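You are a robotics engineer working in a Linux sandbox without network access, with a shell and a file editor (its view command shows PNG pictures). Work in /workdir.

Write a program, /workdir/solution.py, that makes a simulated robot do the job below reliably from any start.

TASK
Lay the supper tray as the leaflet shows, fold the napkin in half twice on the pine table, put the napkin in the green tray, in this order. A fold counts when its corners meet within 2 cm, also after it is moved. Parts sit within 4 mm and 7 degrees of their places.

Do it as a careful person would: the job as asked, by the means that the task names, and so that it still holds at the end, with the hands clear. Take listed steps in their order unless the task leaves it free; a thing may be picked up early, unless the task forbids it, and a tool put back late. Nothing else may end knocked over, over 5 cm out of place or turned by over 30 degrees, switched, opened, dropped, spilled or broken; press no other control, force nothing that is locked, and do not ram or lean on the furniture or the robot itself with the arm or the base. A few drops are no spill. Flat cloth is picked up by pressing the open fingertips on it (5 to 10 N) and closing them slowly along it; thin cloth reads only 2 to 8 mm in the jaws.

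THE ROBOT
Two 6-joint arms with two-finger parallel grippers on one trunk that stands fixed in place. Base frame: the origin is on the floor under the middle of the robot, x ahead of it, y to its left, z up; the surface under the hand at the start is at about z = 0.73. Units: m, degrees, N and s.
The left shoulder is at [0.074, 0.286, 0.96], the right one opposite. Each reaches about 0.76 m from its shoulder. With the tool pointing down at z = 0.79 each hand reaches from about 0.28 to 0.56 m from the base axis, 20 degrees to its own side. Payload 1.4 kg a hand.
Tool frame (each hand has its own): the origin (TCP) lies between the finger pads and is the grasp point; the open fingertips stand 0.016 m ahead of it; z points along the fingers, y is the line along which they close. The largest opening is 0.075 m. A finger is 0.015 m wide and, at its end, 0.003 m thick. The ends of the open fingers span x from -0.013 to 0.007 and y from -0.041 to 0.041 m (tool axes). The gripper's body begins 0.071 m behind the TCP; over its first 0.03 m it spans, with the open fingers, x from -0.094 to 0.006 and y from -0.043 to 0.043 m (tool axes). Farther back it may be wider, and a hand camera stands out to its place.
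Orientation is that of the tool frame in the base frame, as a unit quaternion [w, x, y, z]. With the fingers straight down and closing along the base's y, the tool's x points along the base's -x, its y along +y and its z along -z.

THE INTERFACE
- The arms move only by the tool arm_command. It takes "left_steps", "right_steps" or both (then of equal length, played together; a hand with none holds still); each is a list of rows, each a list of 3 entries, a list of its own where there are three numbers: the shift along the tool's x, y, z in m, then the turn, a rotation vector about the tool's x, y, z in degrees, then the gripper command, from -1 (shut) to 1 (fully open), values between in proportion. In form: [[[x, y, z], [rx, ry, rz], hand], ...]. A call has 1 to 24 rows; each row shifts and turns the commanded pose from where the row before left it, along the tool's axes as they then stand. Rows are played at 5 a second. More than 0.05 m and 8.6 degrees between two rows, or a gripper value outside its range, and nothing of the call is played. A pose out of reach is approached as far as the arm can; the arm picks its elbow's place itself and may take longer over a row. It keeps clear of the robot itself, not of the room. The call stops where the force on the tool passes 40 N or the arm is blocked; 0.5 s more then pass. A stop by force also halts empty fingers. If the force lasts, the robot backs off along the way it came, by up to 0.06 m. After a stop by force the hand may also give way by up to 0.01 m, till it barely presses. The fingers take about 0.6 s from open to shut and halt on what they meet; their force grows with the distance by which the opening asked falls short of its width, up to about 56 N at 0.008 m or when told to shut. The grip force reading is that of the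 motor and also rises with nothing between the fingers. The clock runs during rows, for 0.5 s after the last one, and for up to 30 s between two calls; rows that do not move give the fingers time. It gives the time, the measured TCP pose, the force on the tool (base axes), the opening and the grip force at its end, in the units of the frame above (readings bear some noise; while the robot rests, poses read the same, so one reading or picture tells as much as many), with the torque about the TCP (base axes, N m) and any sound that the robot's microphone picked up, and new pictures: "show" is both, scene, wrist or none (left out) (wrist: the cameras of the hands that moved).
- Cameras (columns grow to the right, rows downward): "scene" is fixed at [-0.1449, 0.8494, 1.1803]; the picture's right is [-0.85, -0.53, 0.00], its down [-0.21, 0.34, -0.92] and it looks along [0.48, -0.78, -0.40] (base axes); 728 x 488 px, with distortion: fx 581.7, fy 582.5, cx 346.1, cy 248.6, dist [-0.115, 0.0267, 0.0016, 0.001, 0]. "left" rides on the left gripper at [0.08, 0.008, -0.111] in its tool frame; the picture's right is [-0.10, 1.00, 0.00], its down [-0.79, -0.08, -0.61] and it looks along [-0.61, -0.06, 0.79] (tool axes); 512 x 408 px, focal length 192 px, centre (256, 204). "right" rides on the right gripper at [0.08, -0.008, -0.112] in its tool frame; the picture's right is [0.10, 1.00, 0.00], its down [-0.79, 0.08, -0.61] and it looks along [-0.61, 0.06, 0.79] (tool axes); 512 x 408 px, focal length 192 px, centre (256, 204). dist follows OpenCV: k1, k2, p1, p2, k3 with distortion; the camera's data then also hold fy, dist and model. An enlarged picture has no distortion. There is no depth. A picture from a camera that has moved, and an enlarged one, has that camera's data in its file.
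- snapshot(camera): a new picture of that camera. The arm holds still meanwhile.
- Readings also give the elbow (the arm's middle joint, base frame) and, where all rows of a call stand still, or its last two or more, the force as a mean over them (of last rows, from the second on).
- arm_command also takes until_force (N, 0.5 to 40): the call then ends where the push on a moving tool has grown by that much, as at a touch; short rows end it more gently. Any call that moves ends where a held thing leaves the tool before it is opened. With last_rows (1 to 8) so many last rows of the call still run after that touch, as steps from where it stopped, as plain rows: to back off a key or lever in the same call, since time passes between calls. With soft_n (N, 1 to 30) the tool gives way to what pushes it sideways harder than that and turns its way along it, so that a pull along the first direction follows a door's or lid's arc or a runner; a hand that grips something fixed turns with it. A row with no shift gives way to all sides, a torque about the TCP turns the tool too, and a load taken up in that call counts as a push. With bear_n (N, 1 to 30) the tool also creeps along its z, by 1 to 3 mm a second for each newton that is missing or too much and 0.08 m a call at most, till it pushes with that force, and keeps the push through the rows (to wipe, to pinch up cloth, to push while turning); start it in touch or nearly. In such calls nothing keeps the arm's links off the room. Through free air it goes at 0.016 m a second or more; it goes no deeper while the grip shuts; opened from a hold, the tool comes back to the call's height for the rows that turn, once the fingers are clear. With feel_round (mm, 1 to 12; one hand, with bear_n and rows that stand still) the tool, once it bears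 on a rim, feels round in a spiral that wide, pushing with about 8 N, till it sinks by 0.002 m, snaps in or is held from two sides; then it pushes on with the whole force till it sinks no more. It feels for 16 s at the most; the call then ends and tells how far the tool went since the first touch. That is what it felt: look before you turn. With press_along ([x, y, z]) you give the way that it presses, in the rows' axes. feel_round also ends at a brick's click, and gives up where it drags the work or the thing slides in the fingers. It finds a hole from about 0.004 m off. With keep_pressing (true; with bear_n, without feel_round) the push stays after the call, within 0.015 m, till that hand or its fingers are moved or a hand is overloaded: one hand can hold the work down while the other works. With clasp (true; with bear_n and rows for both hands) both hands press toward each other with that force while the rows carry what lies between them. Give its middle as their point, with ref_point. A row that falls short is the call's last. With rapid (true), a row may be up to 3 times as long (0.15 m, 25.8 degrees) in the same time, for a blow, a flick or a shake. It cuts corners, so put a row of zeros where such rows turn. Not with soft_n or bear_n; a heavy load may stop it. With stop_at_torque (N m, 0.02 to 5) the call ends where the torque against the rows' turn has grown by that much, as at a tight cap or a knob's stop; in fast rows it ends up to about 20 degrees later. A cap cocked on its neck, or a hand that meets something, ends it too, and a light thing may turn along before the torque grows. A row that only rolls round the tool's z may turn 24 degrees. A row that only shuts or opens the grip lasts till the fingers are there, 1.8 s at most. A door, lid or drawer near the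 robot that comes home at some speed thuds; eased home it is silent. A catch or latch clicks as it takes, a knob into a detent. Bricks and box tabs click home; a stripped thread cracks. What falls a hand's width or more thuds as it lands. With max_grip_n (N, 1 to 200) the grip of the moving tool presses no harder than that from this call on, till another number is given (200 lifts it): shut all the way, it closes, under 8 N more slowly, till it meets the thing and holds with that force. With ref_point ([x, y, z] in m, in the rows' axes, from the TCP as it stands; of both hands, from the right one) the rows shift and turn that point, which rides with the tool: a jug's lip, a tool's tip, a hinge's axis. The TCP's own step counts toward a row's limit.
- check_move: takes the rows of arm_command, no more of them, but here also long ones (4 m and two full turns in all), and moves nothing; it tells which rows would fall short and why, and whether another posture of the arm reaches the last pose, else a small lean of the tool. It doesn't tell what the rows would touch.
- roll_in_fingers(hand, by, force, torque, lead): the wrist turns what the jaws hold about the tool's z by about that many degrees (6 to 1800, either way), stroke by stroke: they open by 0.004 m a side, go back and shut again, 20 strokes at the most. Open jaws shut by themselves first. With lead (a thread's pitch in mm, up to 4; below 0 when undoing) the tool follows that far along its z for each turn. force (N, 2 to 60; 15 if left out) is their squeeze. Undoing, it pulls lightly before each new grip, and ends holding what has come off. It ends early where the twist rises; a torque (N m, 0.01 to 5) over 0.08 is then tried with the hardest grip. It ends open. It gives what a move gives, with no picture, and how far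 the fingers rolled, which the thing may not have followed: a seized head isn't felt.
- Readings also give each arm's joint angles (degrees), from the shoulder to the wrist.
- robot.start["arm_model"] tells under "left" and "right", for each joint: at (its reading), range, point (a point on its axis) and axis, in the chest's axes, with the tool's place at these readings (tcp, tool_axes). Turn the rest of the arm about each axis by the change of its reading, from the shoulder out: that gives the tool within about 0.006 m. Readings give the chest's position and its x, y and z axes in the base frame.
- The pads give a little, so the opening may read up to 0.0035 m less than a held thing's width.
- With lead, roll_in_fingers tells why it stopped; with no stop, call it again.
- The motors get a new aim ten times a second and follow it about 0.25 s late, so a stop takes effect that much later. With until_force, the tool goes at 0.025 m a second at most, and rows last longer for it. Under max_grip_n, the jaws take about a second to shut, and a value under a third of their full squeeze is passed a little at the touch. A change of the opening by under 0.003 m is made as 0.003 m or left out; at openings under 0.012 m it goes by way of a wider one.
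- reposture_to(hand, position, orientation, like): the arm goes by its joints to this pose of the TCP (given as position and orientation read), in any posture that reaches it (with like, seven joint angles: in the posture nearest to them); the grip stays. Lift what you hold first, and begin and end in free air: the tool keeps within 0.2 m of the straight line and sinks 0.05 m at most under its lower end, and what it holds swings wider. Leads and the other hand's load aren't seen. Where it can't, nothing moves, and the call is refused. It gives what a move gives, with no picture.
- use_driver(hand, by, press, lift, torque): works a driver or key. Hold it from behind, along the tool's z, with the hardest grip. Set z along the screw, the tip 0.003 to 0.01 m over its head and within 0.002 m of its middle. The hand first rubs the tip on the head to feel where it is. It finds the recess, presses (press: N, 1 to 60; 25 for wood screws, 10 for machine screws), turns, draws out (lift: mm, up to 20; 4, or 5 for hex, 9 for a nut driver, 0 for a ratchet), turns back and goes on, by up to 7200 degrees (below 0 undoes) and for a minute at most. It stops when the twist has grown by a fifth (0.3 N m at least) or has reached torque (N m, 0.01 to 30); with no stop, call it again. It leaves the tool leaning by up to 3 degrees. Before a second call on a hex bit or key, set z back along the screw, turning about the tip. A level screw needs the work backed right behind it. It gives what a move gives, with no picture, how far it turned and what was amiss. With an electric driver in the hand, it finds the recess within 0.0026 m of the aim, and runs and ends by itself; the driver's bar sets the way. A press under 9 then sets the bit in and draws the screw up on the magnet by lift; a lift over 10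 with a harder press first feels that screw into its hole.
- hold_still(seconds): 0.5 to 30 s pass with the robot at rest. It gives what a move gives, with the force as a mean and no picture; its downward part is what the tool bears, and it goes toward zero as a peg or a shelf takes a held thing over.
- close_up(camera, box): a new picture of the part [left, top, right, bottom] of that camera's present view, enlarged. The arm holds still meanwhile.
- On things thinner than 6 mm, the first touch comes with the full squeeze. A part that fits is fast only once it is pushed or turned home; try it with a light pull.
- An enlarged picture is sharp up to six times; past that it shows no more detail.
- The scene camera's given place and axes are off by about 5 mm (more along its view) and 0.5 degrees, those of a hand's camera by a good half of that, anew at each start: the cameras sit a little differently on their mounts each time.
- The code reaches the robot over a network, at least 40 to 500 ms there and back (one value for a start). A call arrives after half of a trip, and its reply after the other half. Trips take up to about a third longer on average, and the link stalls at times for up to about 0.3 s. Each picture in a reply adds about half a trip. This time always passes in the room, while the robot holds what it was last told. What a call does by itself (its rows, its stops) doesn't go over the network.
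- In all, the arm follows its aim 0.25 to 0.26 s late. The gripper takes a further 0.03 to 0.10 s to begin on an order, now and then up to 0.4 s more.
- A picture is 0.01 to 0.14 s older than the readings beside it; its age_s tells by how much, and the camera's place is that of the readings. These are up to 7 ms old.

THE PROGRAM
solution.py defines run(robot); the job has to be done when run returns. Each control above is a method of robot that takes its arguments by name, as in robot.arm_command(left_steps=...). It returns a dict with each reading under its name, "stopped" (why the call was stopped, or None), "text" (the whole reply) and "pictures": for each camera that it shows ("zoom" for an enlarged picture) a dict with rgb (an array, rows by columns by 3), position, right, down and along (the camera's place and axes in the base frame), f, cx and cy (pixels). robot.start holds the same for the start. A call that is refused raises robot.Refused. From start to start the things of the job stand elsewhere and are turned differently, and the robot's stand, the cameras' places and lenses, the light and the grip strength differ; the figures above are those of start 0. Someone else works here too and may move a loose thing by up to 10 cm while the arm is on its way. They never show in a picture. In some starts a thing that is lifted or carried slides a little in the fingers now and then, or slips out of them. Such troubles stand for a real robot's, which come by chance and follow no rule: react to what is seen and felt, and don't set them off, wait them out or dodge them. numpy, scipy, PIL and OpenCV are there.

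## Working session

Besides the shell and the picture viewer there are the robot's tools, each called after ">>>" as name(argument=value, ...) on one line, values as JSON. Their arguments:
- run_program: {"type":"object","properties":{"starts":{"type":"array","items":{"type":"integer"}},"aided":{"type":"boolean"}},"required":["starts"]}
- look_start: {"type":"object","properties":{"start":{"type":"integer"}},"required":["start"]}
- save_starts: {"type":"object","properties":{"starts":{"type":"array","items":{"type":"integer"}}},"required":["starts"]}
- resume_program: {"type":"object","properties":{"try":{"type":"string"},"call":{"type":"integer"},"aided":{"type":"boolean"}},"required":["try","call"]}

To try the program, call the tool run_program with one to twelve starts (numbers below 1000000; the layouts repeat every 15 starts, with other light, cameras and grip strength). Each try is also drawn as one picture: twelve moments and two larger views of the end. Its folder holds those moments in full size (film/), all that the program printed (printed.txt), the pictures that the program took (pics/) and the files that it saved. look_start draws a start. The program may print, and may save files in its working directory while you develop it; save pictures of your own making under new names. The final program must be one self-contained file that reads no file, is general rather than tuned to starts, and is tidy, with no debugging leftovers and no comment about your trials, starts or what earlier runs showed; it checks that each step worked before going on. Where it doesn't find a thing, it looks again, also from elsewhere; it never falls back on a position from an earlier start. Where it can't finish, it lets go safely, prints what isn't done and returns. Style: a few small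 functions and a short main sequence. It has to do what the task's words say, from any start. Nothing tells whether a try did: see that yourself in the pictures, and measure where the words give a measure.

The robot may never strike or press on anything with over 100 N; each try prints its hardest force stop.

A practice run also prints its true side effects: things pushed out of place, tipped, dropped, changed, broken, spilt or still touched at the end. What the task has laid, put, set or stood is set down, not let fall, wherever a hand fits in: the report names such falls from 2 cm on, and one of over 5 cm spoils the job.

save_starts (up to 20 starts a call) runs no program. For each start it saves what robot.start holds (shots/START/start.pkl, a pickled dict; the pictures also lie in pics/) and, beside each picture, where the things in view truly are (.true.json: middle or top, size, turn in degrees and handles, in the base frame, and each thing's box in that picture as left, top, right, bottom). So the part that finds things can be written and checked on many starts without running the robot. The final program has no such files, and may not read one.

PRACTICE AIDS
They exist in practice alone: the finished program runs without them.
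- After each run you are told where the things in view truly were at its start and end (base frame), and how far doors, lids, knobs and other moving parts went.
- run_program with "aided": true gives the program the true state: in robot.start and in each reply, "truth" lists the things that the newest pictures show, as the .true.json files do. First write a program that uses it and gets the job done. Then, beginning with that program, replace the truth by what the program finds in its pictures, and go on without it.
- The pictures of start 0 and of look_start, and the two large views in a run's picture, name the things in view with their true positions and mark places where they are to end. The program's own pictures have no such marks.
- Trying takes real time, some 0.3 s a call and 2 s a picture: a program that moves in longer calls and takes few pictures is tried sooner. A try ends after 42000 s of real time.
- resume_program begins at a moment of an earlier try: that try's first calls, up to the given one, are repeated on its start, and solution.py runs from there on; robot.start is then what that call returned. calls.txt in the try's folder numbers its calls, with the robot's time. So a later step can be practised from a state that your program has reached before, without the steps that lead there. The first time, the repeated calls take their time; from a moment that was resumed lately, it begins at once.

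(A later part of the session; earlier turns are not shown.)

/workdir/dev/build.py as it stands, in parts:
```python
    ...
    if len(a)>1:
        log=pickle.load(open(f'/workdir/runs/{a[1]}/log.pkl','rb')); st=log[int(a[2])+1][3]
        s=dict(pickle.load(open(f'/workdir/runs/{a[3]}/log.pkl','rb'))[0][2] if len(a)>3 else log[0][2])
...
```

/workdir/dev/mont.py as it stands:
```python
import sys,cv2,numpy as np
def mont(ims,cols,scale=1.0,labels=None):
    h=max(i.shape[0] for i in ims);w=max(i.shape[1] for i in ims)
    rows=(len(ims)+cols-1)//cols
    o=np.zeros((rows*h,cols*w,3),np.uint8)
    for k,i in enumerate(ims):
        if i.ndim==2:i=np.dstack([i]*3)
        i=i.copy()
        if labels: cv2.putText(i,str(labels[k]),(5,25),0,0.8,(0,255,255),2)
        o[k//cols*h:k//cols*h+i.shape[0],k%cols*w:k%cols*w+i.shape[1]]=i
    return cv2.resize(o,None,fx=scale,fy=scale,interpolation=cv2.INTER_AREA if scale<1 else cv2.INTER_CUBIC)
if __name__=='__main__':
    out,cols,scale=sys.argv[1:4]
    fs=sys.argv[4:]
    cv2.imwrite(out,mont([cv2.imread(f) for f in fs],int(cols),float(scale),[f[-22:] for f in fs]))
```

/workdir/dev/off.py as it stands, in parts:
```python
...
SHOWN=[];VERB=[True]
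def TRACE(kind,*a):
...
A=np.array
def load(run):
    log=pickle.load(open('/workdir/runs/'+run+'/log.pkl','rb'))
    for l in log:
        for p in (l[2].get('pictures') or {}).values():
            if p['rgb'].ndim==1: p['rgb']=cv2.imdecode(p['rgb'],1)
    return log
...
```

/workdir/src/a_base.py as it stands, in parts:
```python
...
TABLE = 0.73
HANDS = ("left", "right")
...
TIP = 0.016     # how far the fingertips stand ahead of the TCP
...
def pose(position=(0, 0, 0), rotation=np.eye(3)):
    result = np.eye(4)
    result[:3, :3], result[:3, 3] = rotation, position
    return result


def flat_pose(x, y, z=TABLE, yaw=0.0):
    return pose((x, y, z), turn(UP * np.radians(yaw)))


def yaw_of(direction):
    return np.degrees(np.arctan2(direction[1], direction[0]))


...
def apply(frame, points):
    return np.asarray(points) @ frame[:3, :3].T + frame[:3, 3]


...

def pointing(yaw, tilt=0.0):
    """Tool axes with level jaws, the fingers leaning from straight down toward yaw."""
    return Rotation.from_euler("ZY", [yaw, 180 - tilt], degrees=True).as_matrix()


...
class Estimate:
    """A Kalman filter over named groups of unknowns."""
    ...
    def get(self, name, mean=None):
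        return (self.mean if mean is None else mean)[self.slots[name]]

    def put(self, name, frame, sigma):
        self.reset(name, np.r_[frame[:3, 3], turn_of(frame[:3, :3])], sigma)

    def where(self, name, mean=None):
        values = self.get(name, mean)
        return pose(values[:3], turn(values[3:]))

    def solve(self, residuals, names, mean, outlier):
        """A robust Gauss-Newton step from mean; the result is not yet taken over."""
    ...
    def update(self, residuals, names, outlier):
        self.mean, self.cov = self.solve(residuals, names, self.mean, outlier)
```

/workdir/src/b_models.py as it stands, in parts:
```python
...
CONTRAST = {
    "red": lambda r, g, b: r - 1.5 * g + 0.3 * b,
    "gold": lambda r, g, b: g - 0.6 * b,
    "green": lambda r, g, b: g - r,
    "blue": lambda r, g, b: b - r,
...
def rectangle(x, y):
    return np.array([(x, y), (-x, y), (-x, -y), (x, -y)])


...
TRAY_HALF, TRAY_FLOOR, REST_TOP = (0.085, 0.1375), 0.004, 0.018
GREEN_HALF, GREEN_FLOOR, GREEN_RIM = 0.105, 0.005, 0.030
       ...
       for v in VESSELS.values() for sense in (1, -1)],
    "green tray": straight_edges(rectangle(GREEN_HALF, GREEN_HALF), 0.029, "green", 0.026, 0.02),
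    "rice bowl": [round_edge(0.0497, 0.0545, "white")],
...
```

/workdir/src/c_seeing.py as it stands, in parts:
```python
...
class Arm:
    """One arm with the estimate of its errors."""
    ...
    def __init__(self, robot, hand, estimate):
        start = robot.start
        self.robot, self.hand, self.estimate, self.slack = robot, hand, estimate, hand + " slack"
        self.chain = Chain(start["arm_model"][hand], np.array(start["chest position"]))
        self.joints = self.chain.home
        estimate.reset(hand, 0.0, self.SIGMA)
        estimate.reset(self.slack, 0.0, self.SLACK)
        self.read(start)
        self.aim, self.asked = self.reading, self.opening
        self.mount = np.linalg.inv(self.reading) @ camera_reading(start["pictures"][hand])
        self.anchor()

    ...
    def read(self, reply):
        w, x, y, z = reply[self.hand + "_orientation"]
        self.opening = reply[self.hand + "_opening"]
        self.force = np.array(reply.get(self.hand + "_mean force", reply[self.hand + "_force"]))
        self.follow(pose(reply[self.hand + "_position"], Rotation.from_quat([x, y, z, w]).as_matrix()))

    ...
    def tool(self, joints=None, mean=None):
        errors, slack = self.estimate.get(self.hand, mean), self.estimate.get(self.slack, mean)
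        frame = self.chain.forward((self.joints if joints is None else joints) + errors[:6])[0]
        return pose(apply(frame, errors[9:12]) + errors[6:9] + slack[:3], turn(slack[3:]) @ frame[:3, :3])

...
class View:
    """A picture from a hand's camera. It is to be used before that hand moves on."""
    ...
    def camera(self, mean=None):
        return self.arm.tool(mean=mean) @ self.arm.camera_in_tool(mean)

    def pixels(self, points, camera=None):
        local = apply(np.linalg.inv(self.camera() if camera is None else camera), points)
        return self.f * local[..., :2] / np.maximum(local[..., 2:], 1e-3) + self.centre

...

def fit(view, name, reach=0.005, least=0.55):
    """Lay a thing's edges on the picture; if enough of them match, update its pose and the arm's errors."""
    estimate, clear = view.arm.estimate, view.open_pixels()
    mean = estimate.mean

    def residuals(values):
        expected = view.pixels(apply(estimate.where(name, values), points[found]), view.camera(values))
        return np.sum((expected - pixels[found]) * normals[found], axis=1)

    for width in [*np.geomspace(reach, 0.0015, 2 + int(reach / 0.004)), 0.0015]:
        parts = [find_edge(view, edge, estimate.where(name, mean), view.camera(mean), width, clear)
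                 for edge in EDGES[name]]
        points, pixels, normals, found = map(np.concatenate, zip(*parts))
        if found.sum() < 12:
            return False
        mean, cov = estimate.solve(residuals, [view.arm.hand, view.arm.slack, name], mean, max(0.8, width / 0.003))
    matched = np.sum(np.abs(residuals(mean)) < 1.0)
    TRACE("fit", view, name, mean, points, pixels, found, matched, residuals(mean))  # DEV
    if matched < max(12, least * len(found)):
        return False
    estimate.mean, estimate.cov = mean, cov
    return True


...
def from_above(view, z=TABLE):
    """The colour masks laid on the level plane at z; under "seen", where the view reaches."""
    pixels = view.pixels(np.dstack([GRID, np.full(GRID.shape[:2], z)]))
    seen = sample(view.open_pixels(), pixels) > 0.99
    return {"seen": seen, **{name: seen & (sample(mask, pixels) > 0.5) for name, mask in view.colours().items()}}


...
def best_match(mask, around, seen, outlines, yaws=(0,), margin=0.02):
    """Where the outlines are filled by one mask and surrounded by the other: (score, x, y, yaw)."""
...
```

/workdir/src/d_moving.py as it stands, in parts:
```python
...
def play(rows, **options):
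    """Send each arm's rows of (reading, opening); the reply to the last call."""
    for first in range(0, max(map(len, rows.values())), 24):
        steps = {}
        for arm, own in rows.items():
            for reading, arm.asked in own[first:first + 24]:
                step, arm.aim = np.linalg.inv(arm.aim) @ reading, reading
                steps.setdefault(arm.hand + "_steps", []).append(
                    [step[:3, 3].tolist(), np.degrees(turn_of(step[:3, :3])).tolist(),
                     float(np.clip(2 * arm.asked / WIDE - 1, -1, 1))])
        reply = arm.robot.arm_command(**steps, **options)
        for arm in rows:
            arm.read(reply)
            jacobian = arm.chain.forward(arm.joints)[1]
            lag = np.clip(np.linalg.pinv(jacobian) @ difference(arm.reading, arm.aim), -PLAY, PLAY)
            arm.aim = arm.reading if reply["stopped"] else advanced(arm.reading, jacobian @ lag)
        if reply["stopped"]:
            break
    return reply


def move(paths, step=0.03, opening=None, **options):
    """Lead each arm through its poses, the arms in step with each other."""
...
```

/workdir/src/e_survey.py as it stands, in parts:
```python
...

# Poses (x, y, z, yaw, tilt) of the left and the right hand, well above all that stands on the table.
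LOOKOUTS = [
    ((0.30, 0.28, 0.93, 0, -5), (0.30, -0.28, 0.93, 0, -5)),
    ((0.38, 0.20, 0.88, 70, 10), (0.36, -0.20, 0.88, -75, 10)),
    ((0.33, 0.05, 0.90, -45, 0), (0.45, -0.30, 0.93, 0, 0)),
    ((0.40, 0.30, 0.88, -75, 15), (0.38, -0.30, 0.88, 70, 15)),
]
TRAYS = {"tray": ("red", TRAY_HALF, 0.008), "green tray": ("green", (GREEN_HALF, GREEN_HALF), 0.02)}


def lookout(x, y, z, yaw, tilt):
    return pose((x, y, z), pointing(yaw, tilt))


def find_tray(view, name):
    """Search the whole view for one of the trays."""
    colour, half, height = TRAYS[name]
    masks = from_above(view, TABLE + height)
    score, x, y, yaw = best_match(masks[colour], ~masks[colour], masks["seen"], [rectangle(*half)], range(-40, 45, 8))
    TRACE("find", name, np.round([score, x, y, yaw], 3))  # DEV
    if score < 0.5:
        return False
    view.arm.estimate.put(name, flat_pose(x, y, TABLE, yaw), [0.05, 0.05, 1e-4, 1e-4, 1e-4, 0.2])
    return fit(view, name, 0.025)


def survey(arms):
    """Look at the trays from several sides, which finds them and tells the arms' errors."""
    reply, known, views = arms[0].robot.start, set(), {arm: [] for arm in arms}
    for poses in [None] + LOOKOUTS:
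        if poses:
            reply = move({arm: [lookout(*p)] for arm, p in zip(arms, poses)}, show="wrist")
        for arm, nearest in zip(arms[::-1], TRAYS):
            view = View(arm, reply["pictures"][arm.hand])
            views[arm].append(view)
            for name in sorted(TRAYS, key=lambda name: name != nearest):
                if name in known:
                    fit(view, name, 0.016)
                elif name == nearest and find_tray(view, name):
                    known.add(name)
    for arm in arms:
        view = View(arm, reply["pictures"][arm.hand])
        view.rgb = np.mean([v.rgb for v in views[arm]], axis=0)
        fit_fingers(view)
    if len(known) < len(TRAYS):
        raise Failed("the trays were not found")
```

View /workdir/dev/m1.jpg

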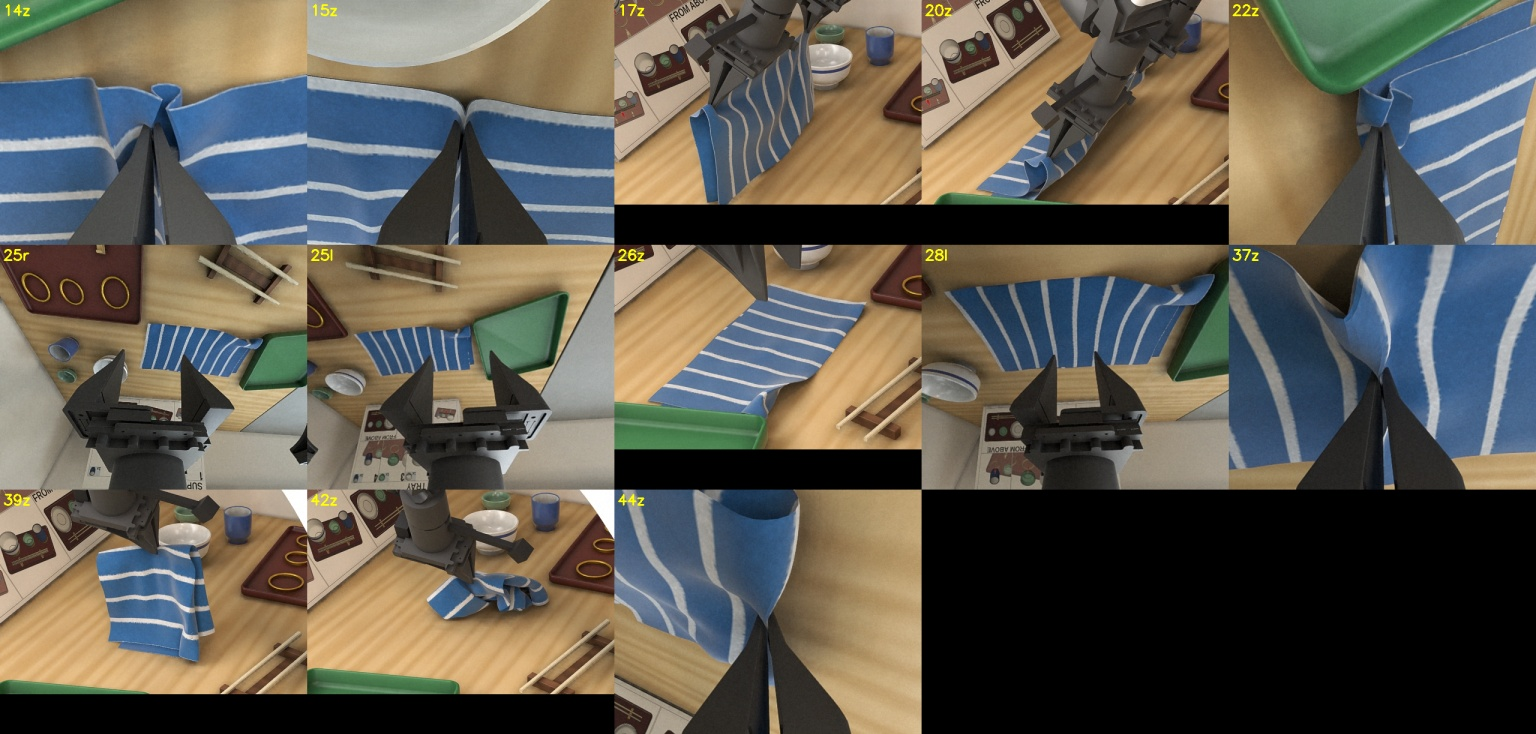

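```bash
cd /workdir
cat > dev/show2.py <<'E'
import sys,pickle,cv2
from mont import mont
# show2.py cols scale run:i,j,a-b[cam] ...
ims=[];lab=[]
for a in sys.argv[3:]:
    run,idx=a.split(':'); log=pickle.load(open('/workdir/runs/'+run.replace('_','_start')+'/log.pkl','rb'))
    for t in idx.split(','):
        cam=t[-1] if t[-1].isalpha() else ''; t=t.rstrip('lrs'); lo,hi=(t.split('-')*2)[:2]
        for i in range(int(lo),min(int(hi)+1,len(log))):
            for c,p in (log[i][2].get('pictures') or {}).items():
                c=log[i][1].get('camera',c)
                if cam and c[0]!=cam: continue
                im=p['rgb']; im=(cv2.imdecode(im,1) if im.ndim==1 else im)[...,::-1]
                f=min(512/im.shape[1],408/im.shape[0])
                if f<1: im=cv2.resize(im,None,fx=f,fy=f,interpolation=cv2.INTER_AREA)
                ims.append(im);lab.append(f'{run.split("_")[1]}:{i}{c[0]}')
cv2.imwrite('/workdir/dev/m1.jpg',mont(ims,int(sys.argv[1]),float(sys.argv[2]),lab))
E
python3 dev/show2.py 5 0.6 006_35:12-21,30-35 007_38:22-32 007_37:14-15 007_31:12-16,33; grep -E "^#(18|22|29)" runs/006_start35/out.txt
```

```text
#18 t=40.7   l7 [0.415 0.153 0.779] F[0.3, 0.5, -0.7] o=1.9 g=56 r7 [ 0.41  -0.127  0.777] F[-0.9, -0.5, -0.9] o=9.2 g=55
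#22 t=44.1   l12 [0.455 0.15  0.95 ] F[-2.7, 1.5, -1.7] o=1.9 g=56 r12 [ 0.457 -0.124  0.95 ] F[-3.9, -2.4, -2.1] o=9.2 g=54
#29 t=51.5   l7 [0.54  0.149 0.762] F[-1.2, 0.5, 0.0] o=1.9 g=56 r7 [ 0.538 -0.124  0.766] F[-3.9, -1.6, 0.9] o=9.2 g=54
```

View /workdir/dev/m1.jpg

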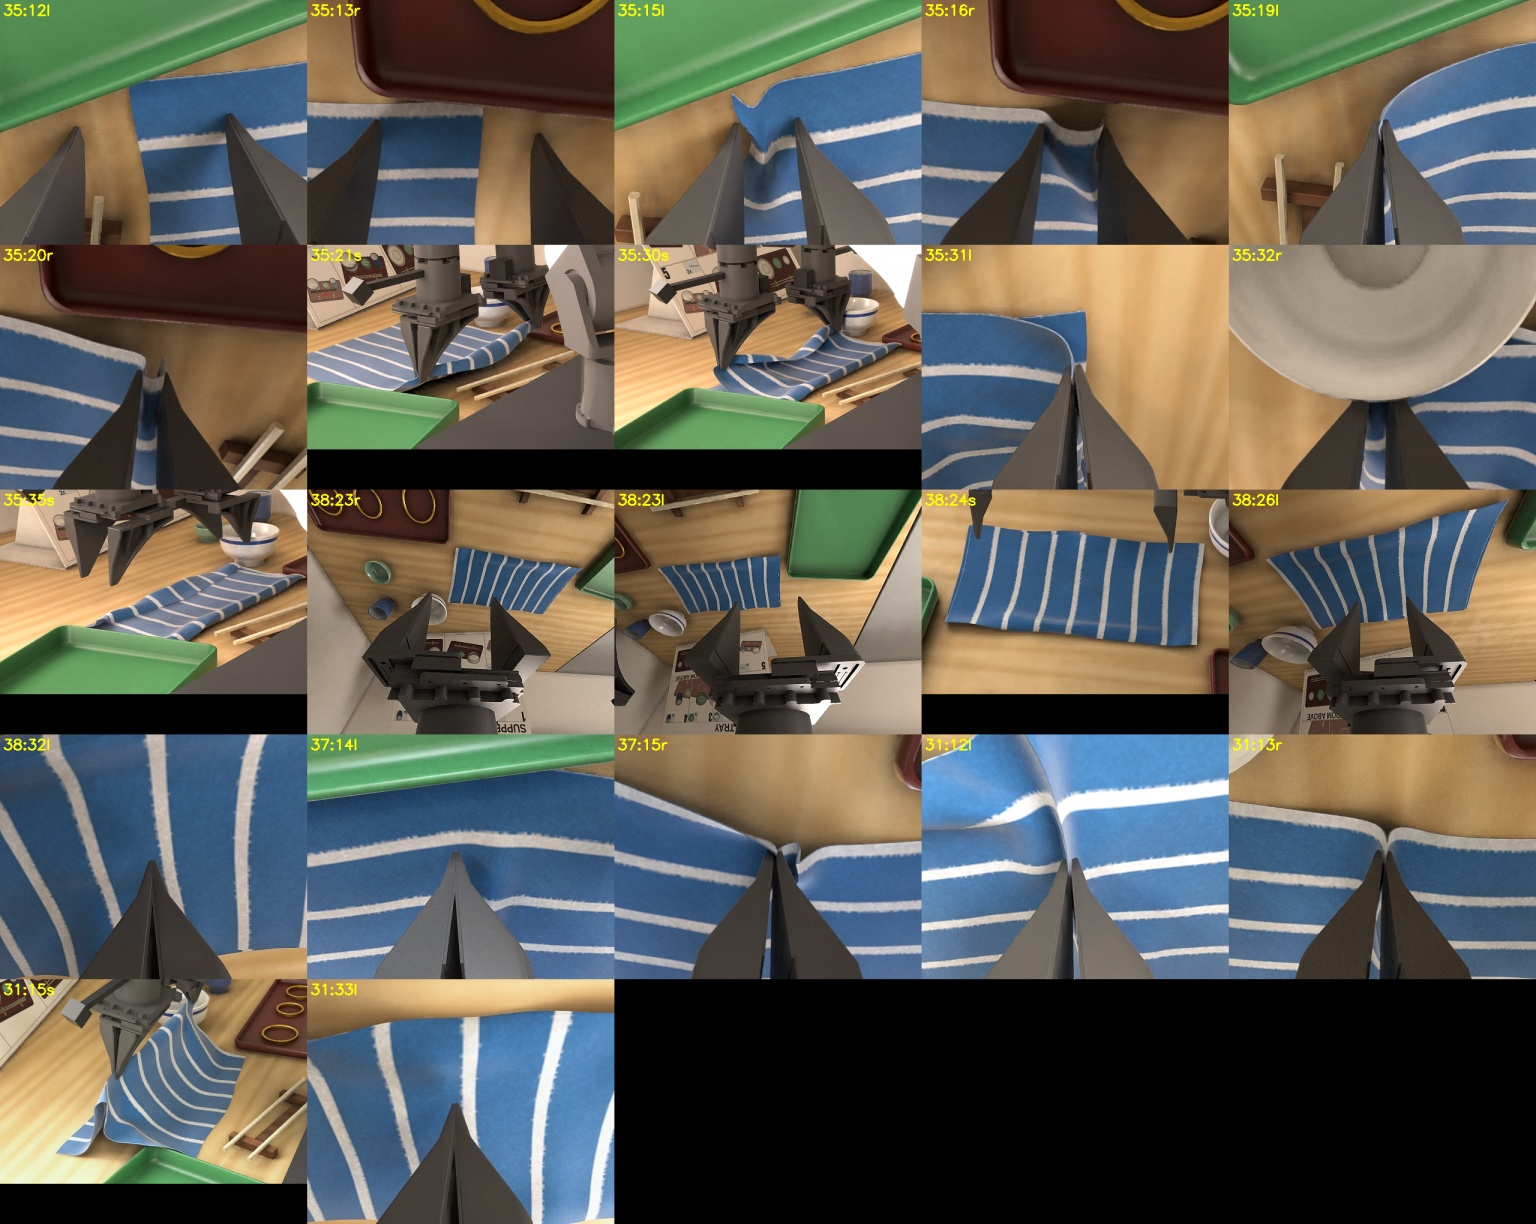

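```bash
cd /workdir && grep -E "^#" runs/007_start31/out.txt | sed -n '5,20p' | cut -c1-220; grep -E "^#|settle" runs/007_start30/out.txt | sed -n '5,18p' | cut -c1-200; grep -E "fit l|fingers" runs/007_start38/out.txt | cut -c1-200
```

```text
#5 t=15.8 {'show': 'wrist'}  l8 [0.438 0.127 0.808] F[2.6, -0.9, 0.1] o=50.0 g=0 r8 [ 0.417 -0.099  0.808] F[-2.6, -1.3, -0.2] o=50.0 g=0
#6 t=17.4   l4 [0.442 0.129 0.763] F[-1.8, -0.5, 0.3] o=50.0 g=0 r4 [ 0.416 -0.095  0.762] F[-1.1, -0.3, 0.2] o=50.0 g=0
#7 t=18.2   l1 [0.442 0.128 0.762] F[-0.8, -0.3, 0.7] o=50.0 g=0 r1 [ 0.414 -0.096  0.758] F[0.0, -0.5, 0.2] o=50.0 g=0
#8 t=20.2 {'bear_n': 9}  l7 [0.442 0.127 0.749] F[-1.6, 1.2, 4.4] o=50.0 g=0 r7 [ 0.413 -0.096  0.747] F[0.3, -0.6, 5.7] o=50.0 g=0
#9 t=34.5 {'bear_n': 9} stopped in row 11 (right hand): the held thing left the tool; the commanded pose is now the measured one l13 [0.452 0.128 0.752] F[0.2, 0.1, -0.9] o=3.4 g=0 r13 [ 0.416 -0.098  0.75 ] F[-0.4, -0.5
#10 t=47.5 {'bear_n': 9}  l13 [0.455 0.128 0.748] F[-2.1, 0.8, 10.6] o=1.7 g=60 r13 [ 0.42  -0.097  0.746] F[-1.5, -1.0, 10.2] o=1.7 g=60
#11 t=48.9   l4 [0.442 0.127 0.764] F[0.0, 0.6, -1.1] o=1.7 g=60 r4 [ 0.411 -0.099  0.758] F[1.5, 0.8, -0.2] o=1.7 g=60
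#12 close_up {'camera': 'left', 'box': [156, 100, 356, 260]}
#13 close_up {'camera': 'right', 'box': [156, 100, 356, 260]}
#14 t=51.1   l11 [0.434 0.129 0.842] F[1.2, 0.2, 0.5] o=1.7 g=60 r11 [ 0.412 -0.098  0.844] F[0.8, 0.8, -0.9] o=1.7 g=60
#15 close_up {'camera': 'scene', 'box': [195, 157, 402, 296]}
#16 t=53.3   l7 [0.502 0.124 0.9  ] F[1.4, -1.0, -0.5] o=1.7 g=60 r7 [ 0.476 -0.102  0.889] F[-1.6, -1.1, -1.4] o=1.7 g=60
#17 t=56.1   l13 [0.414 0.13  0.84 ] F[1.1, -0.4, 0.4] o=1.7 g=60 r13 [ 0.384 -0.096  0.825] F[0.9, 1.1, 1.0] o=1.7 g=60
#18 close_up {'camera': 'scene', 'box': [196, 165, 402, 303]}
#19 t=58.2   l10 [0.363 0.133 0.798] F[-1.2, 0.3, 0.7] o=1.7 g=60 r10 [ 0.331 -0.091  0.778] F[0.1, 0.3, 0.2] o=1.7 g=60
#20 close_up {'camera': 'left', 'box': [156, 100, 356, 260]}
#5 t=17.8 {'show': 'wrist'}  l9 [0.538 0.151 0.804] F[-3.8, 1.6, -0.7] o=50.0 g=0 r9 [ 0.534 -0.124  0.808] F[-3.8, -1.7, -0.4] o=50.0 g=0
#6 t=19.8   l4 [0.537 0.149 0.758] F[2.6, -1.2, 0.2] o=50.0 g=0 r4 [ 0.53  -0.122  0.76 ] F[1.3, 1.8, 0.2] o=50.0 g=0
   settle [ 1.2 -0.4  1.   0.2 -0.2  0.2] [ 0.3  0.  -2.5 -0.4 -0.1 -0.1]
#7 t=20.8   l1 [0.537 0.149 0.758] F[-0.8, 1.0, -0.1] o=50.0 g=0 r1 [ 0.529 -0.122  0.757] F[-1.2, -1.3, 0.5] o=50.0 g=0
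   settle [ 1.  -0.1  2.  -0.  -0.3 -0.2] [ 1.6  0.2  1.2  0.3 -0.2 -0. ]
#8 t=21.9   l1 [0.538 0.15  0.757] F[-0.6, -0.5, -0.8] o=50.0 g=0 r1 [ 0.531 -0.122  0.757] F[-1.9, -0.1, -0.2] o=50.0 g=0
   settle [-0.1 -1.5  2.  -0.3 -0.1 -0.1] [-0.4 -0.   1.2  0.1 -0.1  0.2]
#9 t=22.8   l1 [0.536 0.149 0.756] F[1.0, -0.6, 0.0] o=50.0 g=0
   settle [ 1.5 -0.1  3.  -0.3 -0.3  0.1] [-0.4 -0.   1.2  0.1 -0.1  0.2]
#10 t=23.8   l1 [0.537 0.15  0.758] F[3.7, -1.9, -0.8] o=50.0 g=0
#11 t=26.0 {'bear_n': 9}  l7 [0.54  0.148 0.747] F[1.9, -0.1, 3.9] o=50.0 g=0 r7 [ 0.532 -0.12   0.748] F[-1.9, -1.2, 5.0] o=50.0 g=0
#12 t=35.3 {'bear_n': 9}  l13 [0.544 0.148 0.746] F[-3.0, -0.1, 9.5] o=2.1 g=6 r13 [ 0.535 -0.117  0.747] F[-1.6, -1.1, 10.6] o=2.1 g=17
#13 t=36.9   l4 [0.532 0.148 0.748] F[-2.7, 1.6, 0.2] o=2.1 g=6 r4 [ 0.53 -0.12  0.75] F[1.8, 0.3, -0.3] o=2.1 g=17
#14 close_up {'camera': 'left', 'box': [156, 100, 356, 260]}
   fit l green tray 98 98 95 0.12 arm [ -0.4   1.3 -12.8] [5.9 0.8 0.7] at [0.3504 0.334  0.73  ] [-0.   0.  -9.3]
   fit l tray 68 29 24 0.12 arm [-0.8  4.9 -1.3] [ 0.2 -0.1 -0.3] at [ 0.2746 -0.2909  0.73  ] [-0.   0.  -0.4]
   fit l green tray 95 95 83 0.21 arm [3.1 2.8 4.1] [-0.3 -0.8  3. ] at [0.3403 0.3327 0.73  ] [-0.  -0.  -6.3]
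   fit l green tray 89 89 89 0.23 arm [-6.9  0.4  1.8] [-0.1 -0.1 -0. ] at [0.3418 0.3343 0.73  ] [-0.  -0.  -6.3]
   fit l green tray 19 19 19 0.01 arm [0.7 2.5 0.7] [ 0.2  0.1 -0.4] at [0.3417 0.3321 0.73  ] [-0.   0.  -6.8]
   fit l tray 166 69 68 0.25 arm [ 9.9 -2.5 -1.9] [-0.2  0.1 -1.7] at [ 0.2687 -0.2841  0.73  ] [0.  0.  2.2]
   fit l green tray 67 67 67 0.32 arm [4.  4.  1.5] [-0.4 -0.6 -0.9] at [0.3438 0.3304 0.73  ] [-0.   0.  -7.5]
   fingers [-0.6 -0.3  0.6  0.4]
   fingers [-0.5 -0.4  0.7 -0.2]
```

```bash
cd /workdir/dev; python3 - <<'E'
from off import *
log=load('007_start31')
for i in (11,14,16,17,19):
    r=log[i][2]; print(i,r['left_joint angles'],r['right_joint angles'],r['left_orientation'],[l for l in r['text'].splitlines() if not l.startswith(('left_','right_','chest','t:'))],[k for k in r if not k.startswith(('left_','right_','chest'))])
    print(np.sum([x[0] for x in log[i][1]['left_steps']],0),np.sum([x[1] for x in log[i][1]['left_steps']],0))
print(log[0][2]['arm_model']['left']['range'])
E
```

```text
11 [29.8, 47.3, 0.0, 88.5, 42.6, 89.8, -66.6] [34.2, 49.6, 0.0, 85.9, 45.9, 88.7, -52.8] [0.013, 0.746, 0.666, 0.002] ["left joints allow a turn about the tool's z of: [50.0, -190.0]", "right joints allow a turn about the tool's z of: [180.0, -60.0]"] ['stopped', 'text', 't', "left joints allow a turn about the tool's z of", "right joints allow a turn about the tool's z of", 'truth', 'pictures']
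[-0.0027 -0.0083 -0.0429] [ 1.8514 -1.6862  0.2081]
14 [31.7, 31.5, 0.0, 97.1, 41.9, 93.9, -65.2] [37.3, 33.6, 0.0, 93.2, 45.4, 96.4, -50.6] [0.07, 0.744, 0.662, 0.056] ['left hand out of reach, approached as far as the arm can: row 7 (row 7: the arm would meet the other arm; short by 0.008 m and 2.0 degrees)', "left joints allow a turn about the tool's z of: [0.0, -190.0]", "right joints allow a turn about the tool's z of: [0.0, -60.0]"] ['stopped', 'text', 't', 'left hand out of reach, approached as far as the arm can', "left joints allow a turn about the tool's z of", "right joints allow a turn about the tool's z of", 'truth', 'pictures']
[-0.0001  0.0114 -0.1379] [-29.4205   1.2775  -0.117 ]
16 [31.1, 27.4, 0.0, 96.4, 28.4, 103.1, -68.3] [35.9, 31.0, 0.0, 91.6, 35.7, 106.9, -54.8] [0.191, 0.718, 0.645, 0.181] ["left joints allow a turn about the tool's z of: [40.0, -190.0]", "right joints allow a turn about the tool's z of: [180.0, -60.0]"] ['stopped', 'text', 't', "left joints allow a turn about the tool's z of", "right joints allow a turn about the tool's z of", 'truth', 'pictures']
[ 0.0033  0.0835 -0.033 ] [-20.4539   1.2313  -0.0791]
17 [37.9, 19.3, 0.0, 124.1, 9.9, 106.0, -62.3] [45.6, 25.5, 0.0, 116.8, 18.7, 111.0, -44.9] [0.194, 0.719, 0.642, 0.181] ['left hand out of reach, approached as far as the arm can: row 11 (row 11: the arm would meet the other arm; short by 0.004 m and 0.0 degrees)', "left joints allow a turn about the tool's z of: [0.0, -190.0]", "right joints allow a turn about the tool's z of: [0.0, -70.0]"] ['stopped', 'text', 't', 'left hand out of reach, approached as far as the arm can', "left joints allow a turn about the tool's z of", "right joints allow a turn about the tool's z of", 'truth', 'pictures']
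[-0.005  -0.1402  0.0109] [-0.2124 -0.3119 -0.1807]
19 [43.6, 19.7, 0.0, 137.1, -2.5, 108.6, -57.0] [53.0, 28.2, 0.0, 127.2, 8.0, 113.5, -37.6] [0.199, 0.717, 0.643, 0.182] ['left hand out of reach, approached as far as the arm can: row 7 (row 7: the arm would meet the other arm; short by 0.003 m and 0.0 degrees)', "left joints allow a turn about the tool's z of: [0.0, -180.0]", "right joints allow a turn about the tool's z of: [0.0, -80.0]"] ['stopped', 'text', 't', 'left hand out of reach, approached as far as the arm can', "left joints allow a turn about the tool's z of", "right joints allow a turn about the tool's z of", 'truth', 'pictures']
[-0.0046 -0.1157  0.0201] [ 0.2532 -0.1762 -0.0924]
[[-148.0, 173.0], [-88.0, 118.0], [0.0, 0.0], [2.0, 175.0], [-88.0, 88.0], [2.0, 178.0], [-118.0, 118.0]]
```

```bash
cd /workdir/dev
cat >> off.py <<'E'
class Replay:
    class Refused(Exception): pass
    def __init__(s,log): s.log=log; s.i=0; s.start=log[0][2]
    def __getattr__(s,n):
        def f(**k):
            s.i+=1; assert s.log[s.i][0]==n,(s.i,n,s.log[s.i][0]); return s.log[s.i][2]
        return f
def at_call(log,i):
    """arms in the state before call i, then having read its reply"""
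    e,st,extra=pickle.loads(log[i][3]); est=Estimate(); r=Replay(log); r.i=i; arms={h:Arm(r,h,est) for h in HANDS}; est.__dict__.update(e)
    for a,d in zip(arms.values(),st):
        a.__dict__.update(d)
        if a.hand+'_position' in log[i][2]: a.read(log[i][2])
    return arms
def view_at(log,i,h=None):
    arms=at_call(log,i); h=log[i][1].get('camera',h); P=log[i][2]['pictures']
    return View(arms[h],P.get('zoom') or P[h])
def truth_at(log,i):
    T={}
    for l in log[:i+1]:
        st=[t for t in l[2].get('truth') or [] if t['name']=='long chopstick']
        if st: T['sticks']=st
        for t in l[2].get('truth') or []: T[t['name']]=t
    return T
E
cat > t5.py <<'E'
from off import *
log=load('007_start38'); r=Replay(log); est=Estimate(); arms=[Arm(r,h,est) for h in HANDS]
VERB[0]=False
survey(arms)
cv2.imwrite('m1.jpg',mont(SHOWN[1::2][1:],2,.75))
E
python3 t5.py
```

```text
(no output)
```

View /workdir/dev/m1.jpg

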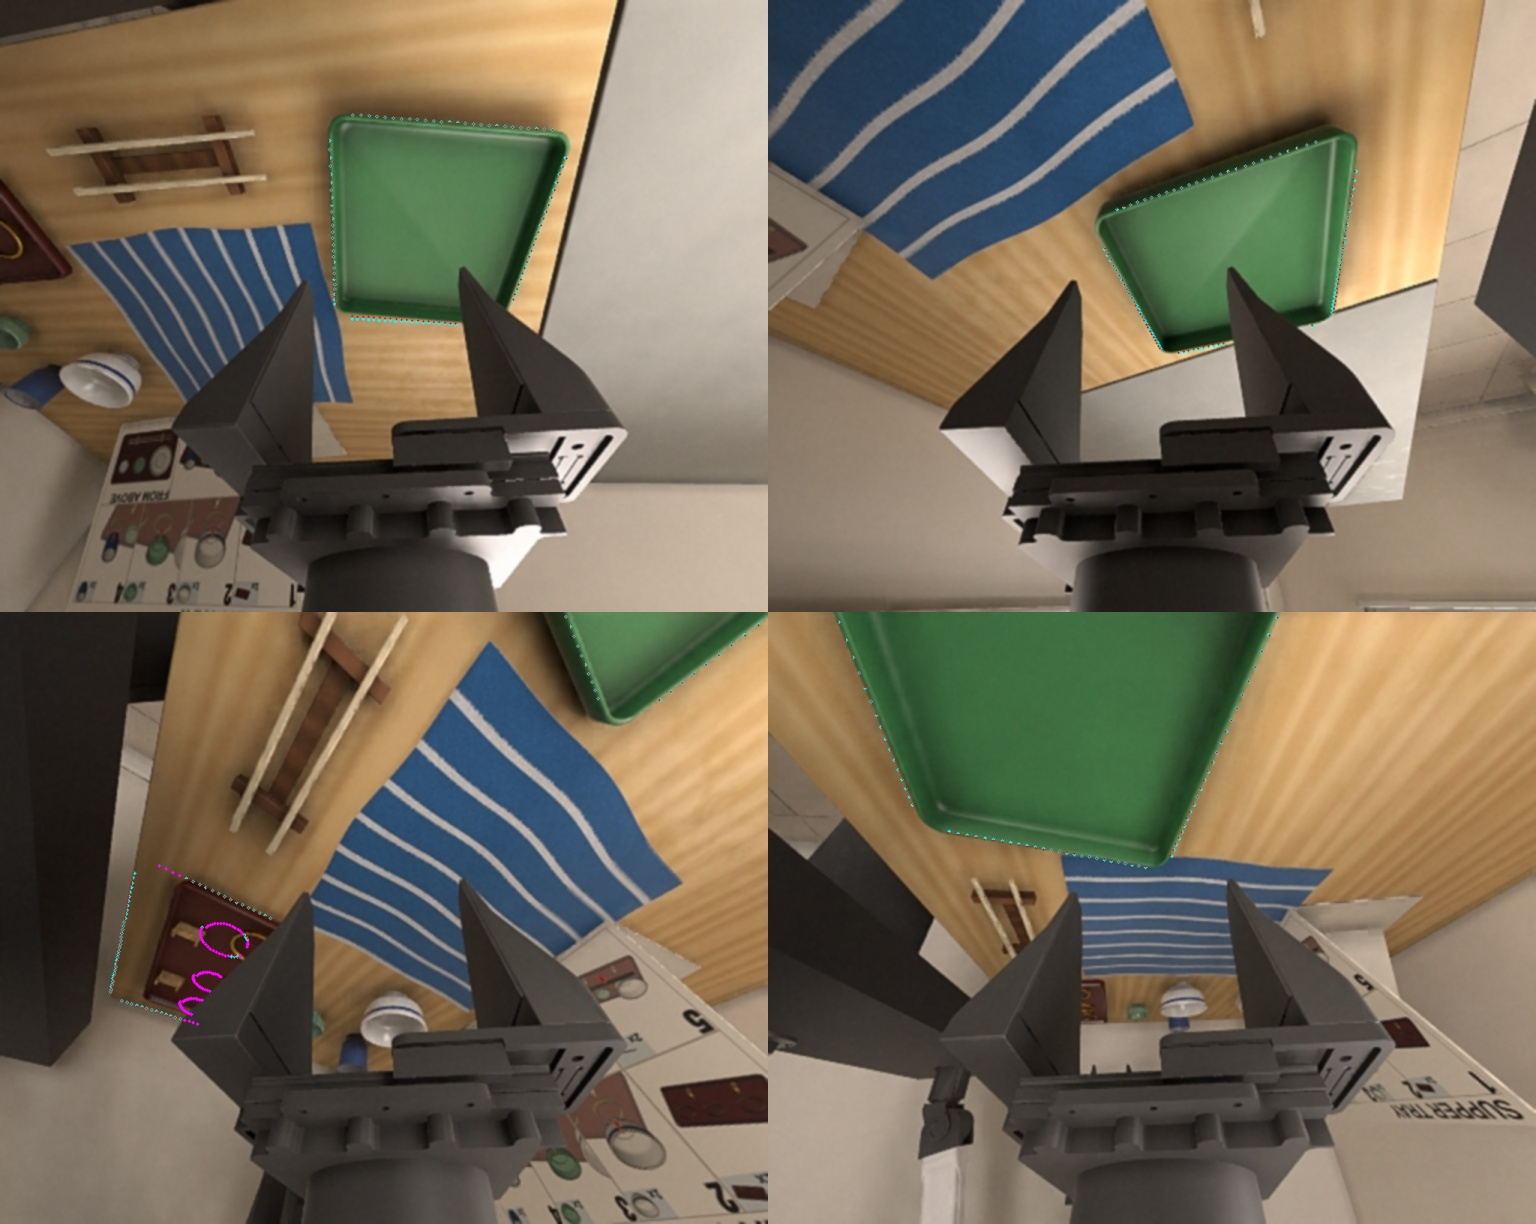

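```bash
cd /workdir && python3 - <<'E'
def sub(p,a,b):
    s=open(p).read(); assert a in s,(p,a); open(p,'w').write(s.replace(a,b))
sub('src/a_base.py','''def pointing(yaw, tilt=0.0):
    """Tool axes with level jaws, the fingers leaning from straight down toward yaw."""
    return Rotation.from_euler("ZY", [yaw, 180 - tilt], degrees=True).as_matrix()''','''def pointing(yaw, tilt=0.0, roll=0.0):
    """Tool axes with the fingers leaning from straight down: by tilt toward yaw, by roll to the left of it."""
    return Rotation.from_euler("ZXY", [yaw, roll, 180 - tilt], degrees=True).as_matrix()


def tips_at(point, rotation):
    return pose(point - TIP * rotation[:, 2], rotation)''')
sub('src/b_models.py','''    "red": lambda r, g, b: r - 1.5 * g + 0.3 * b,''','''    "red": lambda r, g, b: r - 1.6 * g + 0.45 * b,''')
sub('src/b_models.py','''    "green": lambda r, g, b: g - r,''','''    "green": lambda r, g, b: (1.5 * g - r - 0.5 * b) * 160 / (g + 60),''')
sub('src/b_models.py','''0.029, "green", 0.026, 0.02)''','''0.029, "green", np.nan, 0.02)''')
sub('src/c_seeing.py','''def fit(view, name, reach=0.005, least=0.55):''','''def fit(view, name, reach=0.005, least=0.55, mean=None):''')
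sub('src/c_seeing.py','''    mean = estimate.mean

''','''    mean = estimate.mean if mean is None else mean

''')
sub('src/d_moving.py','''        for arm in rows:
            arm.read''','''        reply["stopped"] = reply["stopped"] or next((key for key in reply if "out of reach" in key), None)
        for arm in rows:
            arm.read''')
s=open('src/e_survey.py').read()
s=s[:s.index('LOOKOUTS')].replace('yaw, tilt)','yaw, tilt, roll)')+'''LOOKOUTS = [
    ((0.33, 0.28, 0.93, 0, -5, 0), (0.30, -0.28, 0.93, 0, -5, 0)),
    ((0.38, 0.28, 0.90, 70, 5, 0), (0.36, -0.20, 0.88, -75, 10, 0)),
    ((0.35, -0.08, 0.90, -5, -5, -20), (0.45, -0.32, 0.93, 0, 0, 0)),
    ((0.40, 0.28, 0.88, -75, 15, 0), (0.38, -0.30, 0.88, 70, 15, 0)),
]
TRAYS = {"tray": ("red", TRAY_HALF, 0.008), "green tray": ("green", (GREEN_HALF, GREEN_HALF), 0.02)}


def lookout(x, y, z, *angles):
    return pose((x, y, z), pointing(*angles))


def find_tray(view, name, known):
    """Search the whole view for one of the trays; if its place is known, this tells the arm's errors."""
    estimate, (colour, half, height) = view.arm.estimate, TRAYS[name]
    masks = from_above(view, TABLE + height)
    score, x, y, yaw = best_match(masks[colour], ~masks[colour], masks["seen"], [rectangle(*half)], range(-40, 45, 8))
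    TRACE("find", name, np.round([score, x, y, yaw], 3))  # DEV
    if score < 0.5:
        return False
    if not known:
        estimate.put(name, flat_pose(x, y, TABLE, yaw), [0.05, 0.05, 1e-4, 1e-4, 1e-4, 0.2])
    middle = view.pixels((x, y, TABLE))
    mean, _ = estimate.solve(lambda m: (view.pixels(estimate.get(name, m)[:3], view.camera(m)) - middle) / 4,
                             [view.arm.hand, name], estimate.mean, 99)
    return fit(view, name, 0.014 if known else 0.025, mean=mean)


def survey(arms):
    """Look at the trays from several sides, which finds them and tells the arms' errors."""
    reply, known, views = arms[0].robot.start, set(), {arm: [] for arm in arms}
    for poses in [None] + LOOKOUTS:
        if poses:
            reply = move({arm: [lookout(*p)] for arm, p in zip(arms, poses)}, show="wrist")
        for arm, nearest in zip(arms[::-1], TRAYS):
            view = View(arm, reply["pictures"][arm.hand])
            views[arm].append(view)
            for name in dict.fromkeys([nearest, "tray"]):
                if (name == nearest or name in known) and find_tray(view, name, name in known):
                    known.add(name)
'''+s[s.index('    for arm in arms:\n        view'):]
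open('src/e_survey.py','w').write(s)
E
cat > dev/ed.py <<'E'
def sub(p,a,b):
    p='/workdir/'+p; s=open(p).read(); assert s.count(a)==1,(p,s.count(a),a); open(p,'w').write(s.replace(a,b))
E
cd dev; cat > t5.py <<'E'
from off import *
VERB[0]=False
for run in sys.argv[1:]:
    log=load(run); r=Replay(log); est=Estimate(); arms=[Arm(r,h,est) for h in HANDS]; SHOWN.clear()
    survey(arms); T=truth_at(log,4)
    g=np.linalg.inv(est.where('tray'))@est.where('green tray')
    print(run,'green rel err',((g[:2,3]-(A(T['green tray']['centre'])-T['supper tray']['centre'])[:2])*1e3).round(1),round(yaw_of(g[:,0])-T['green tray']['yaw']-90,1),end=' ')
    i=[i for i,l in enumerate(log) if 'bear_n' in l[1]][1]
    for a in arms: a.read(log[i][2]); print('z',round(apply(a.tool(),[0,0,TIP])[2]*1e3-730,1),end=' ')
    print()
cv2.imwrite('m1.jpg',mont(SHOWN[1::2][1:],2,.6))
E
python3 t5.py 007_start{30,37,41,31,32,38} 006_start3{4,5}
```

```text
007_start30 green rel err [-2.3  5.2] -0.4 z 5.5 z 2.9 
007_start37 green rel err [-4.   5.4] -0.1 z 2.2 z 2.9 
007_start41 green rel err [-2.3  5.4] 0.0 z 2.5 z 1.7 
007_start31 green rel err [-1.2  3. ] -0.3 z 4.3 z 4.6 
007_start32 green rel err [-5.6  5.1] 0.0 z 2.8 z 1.5 
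007_start38 green rel err [ 1.4 12.5] -0.1 z 2.1 z 1.8 
006_start34 green rel err [-4.   4.7] -0.1 z 4.1 z 4.2 
006_start35 green rel err [-4.5  4.1] -0.0 z 4.4 z -0.6 
```

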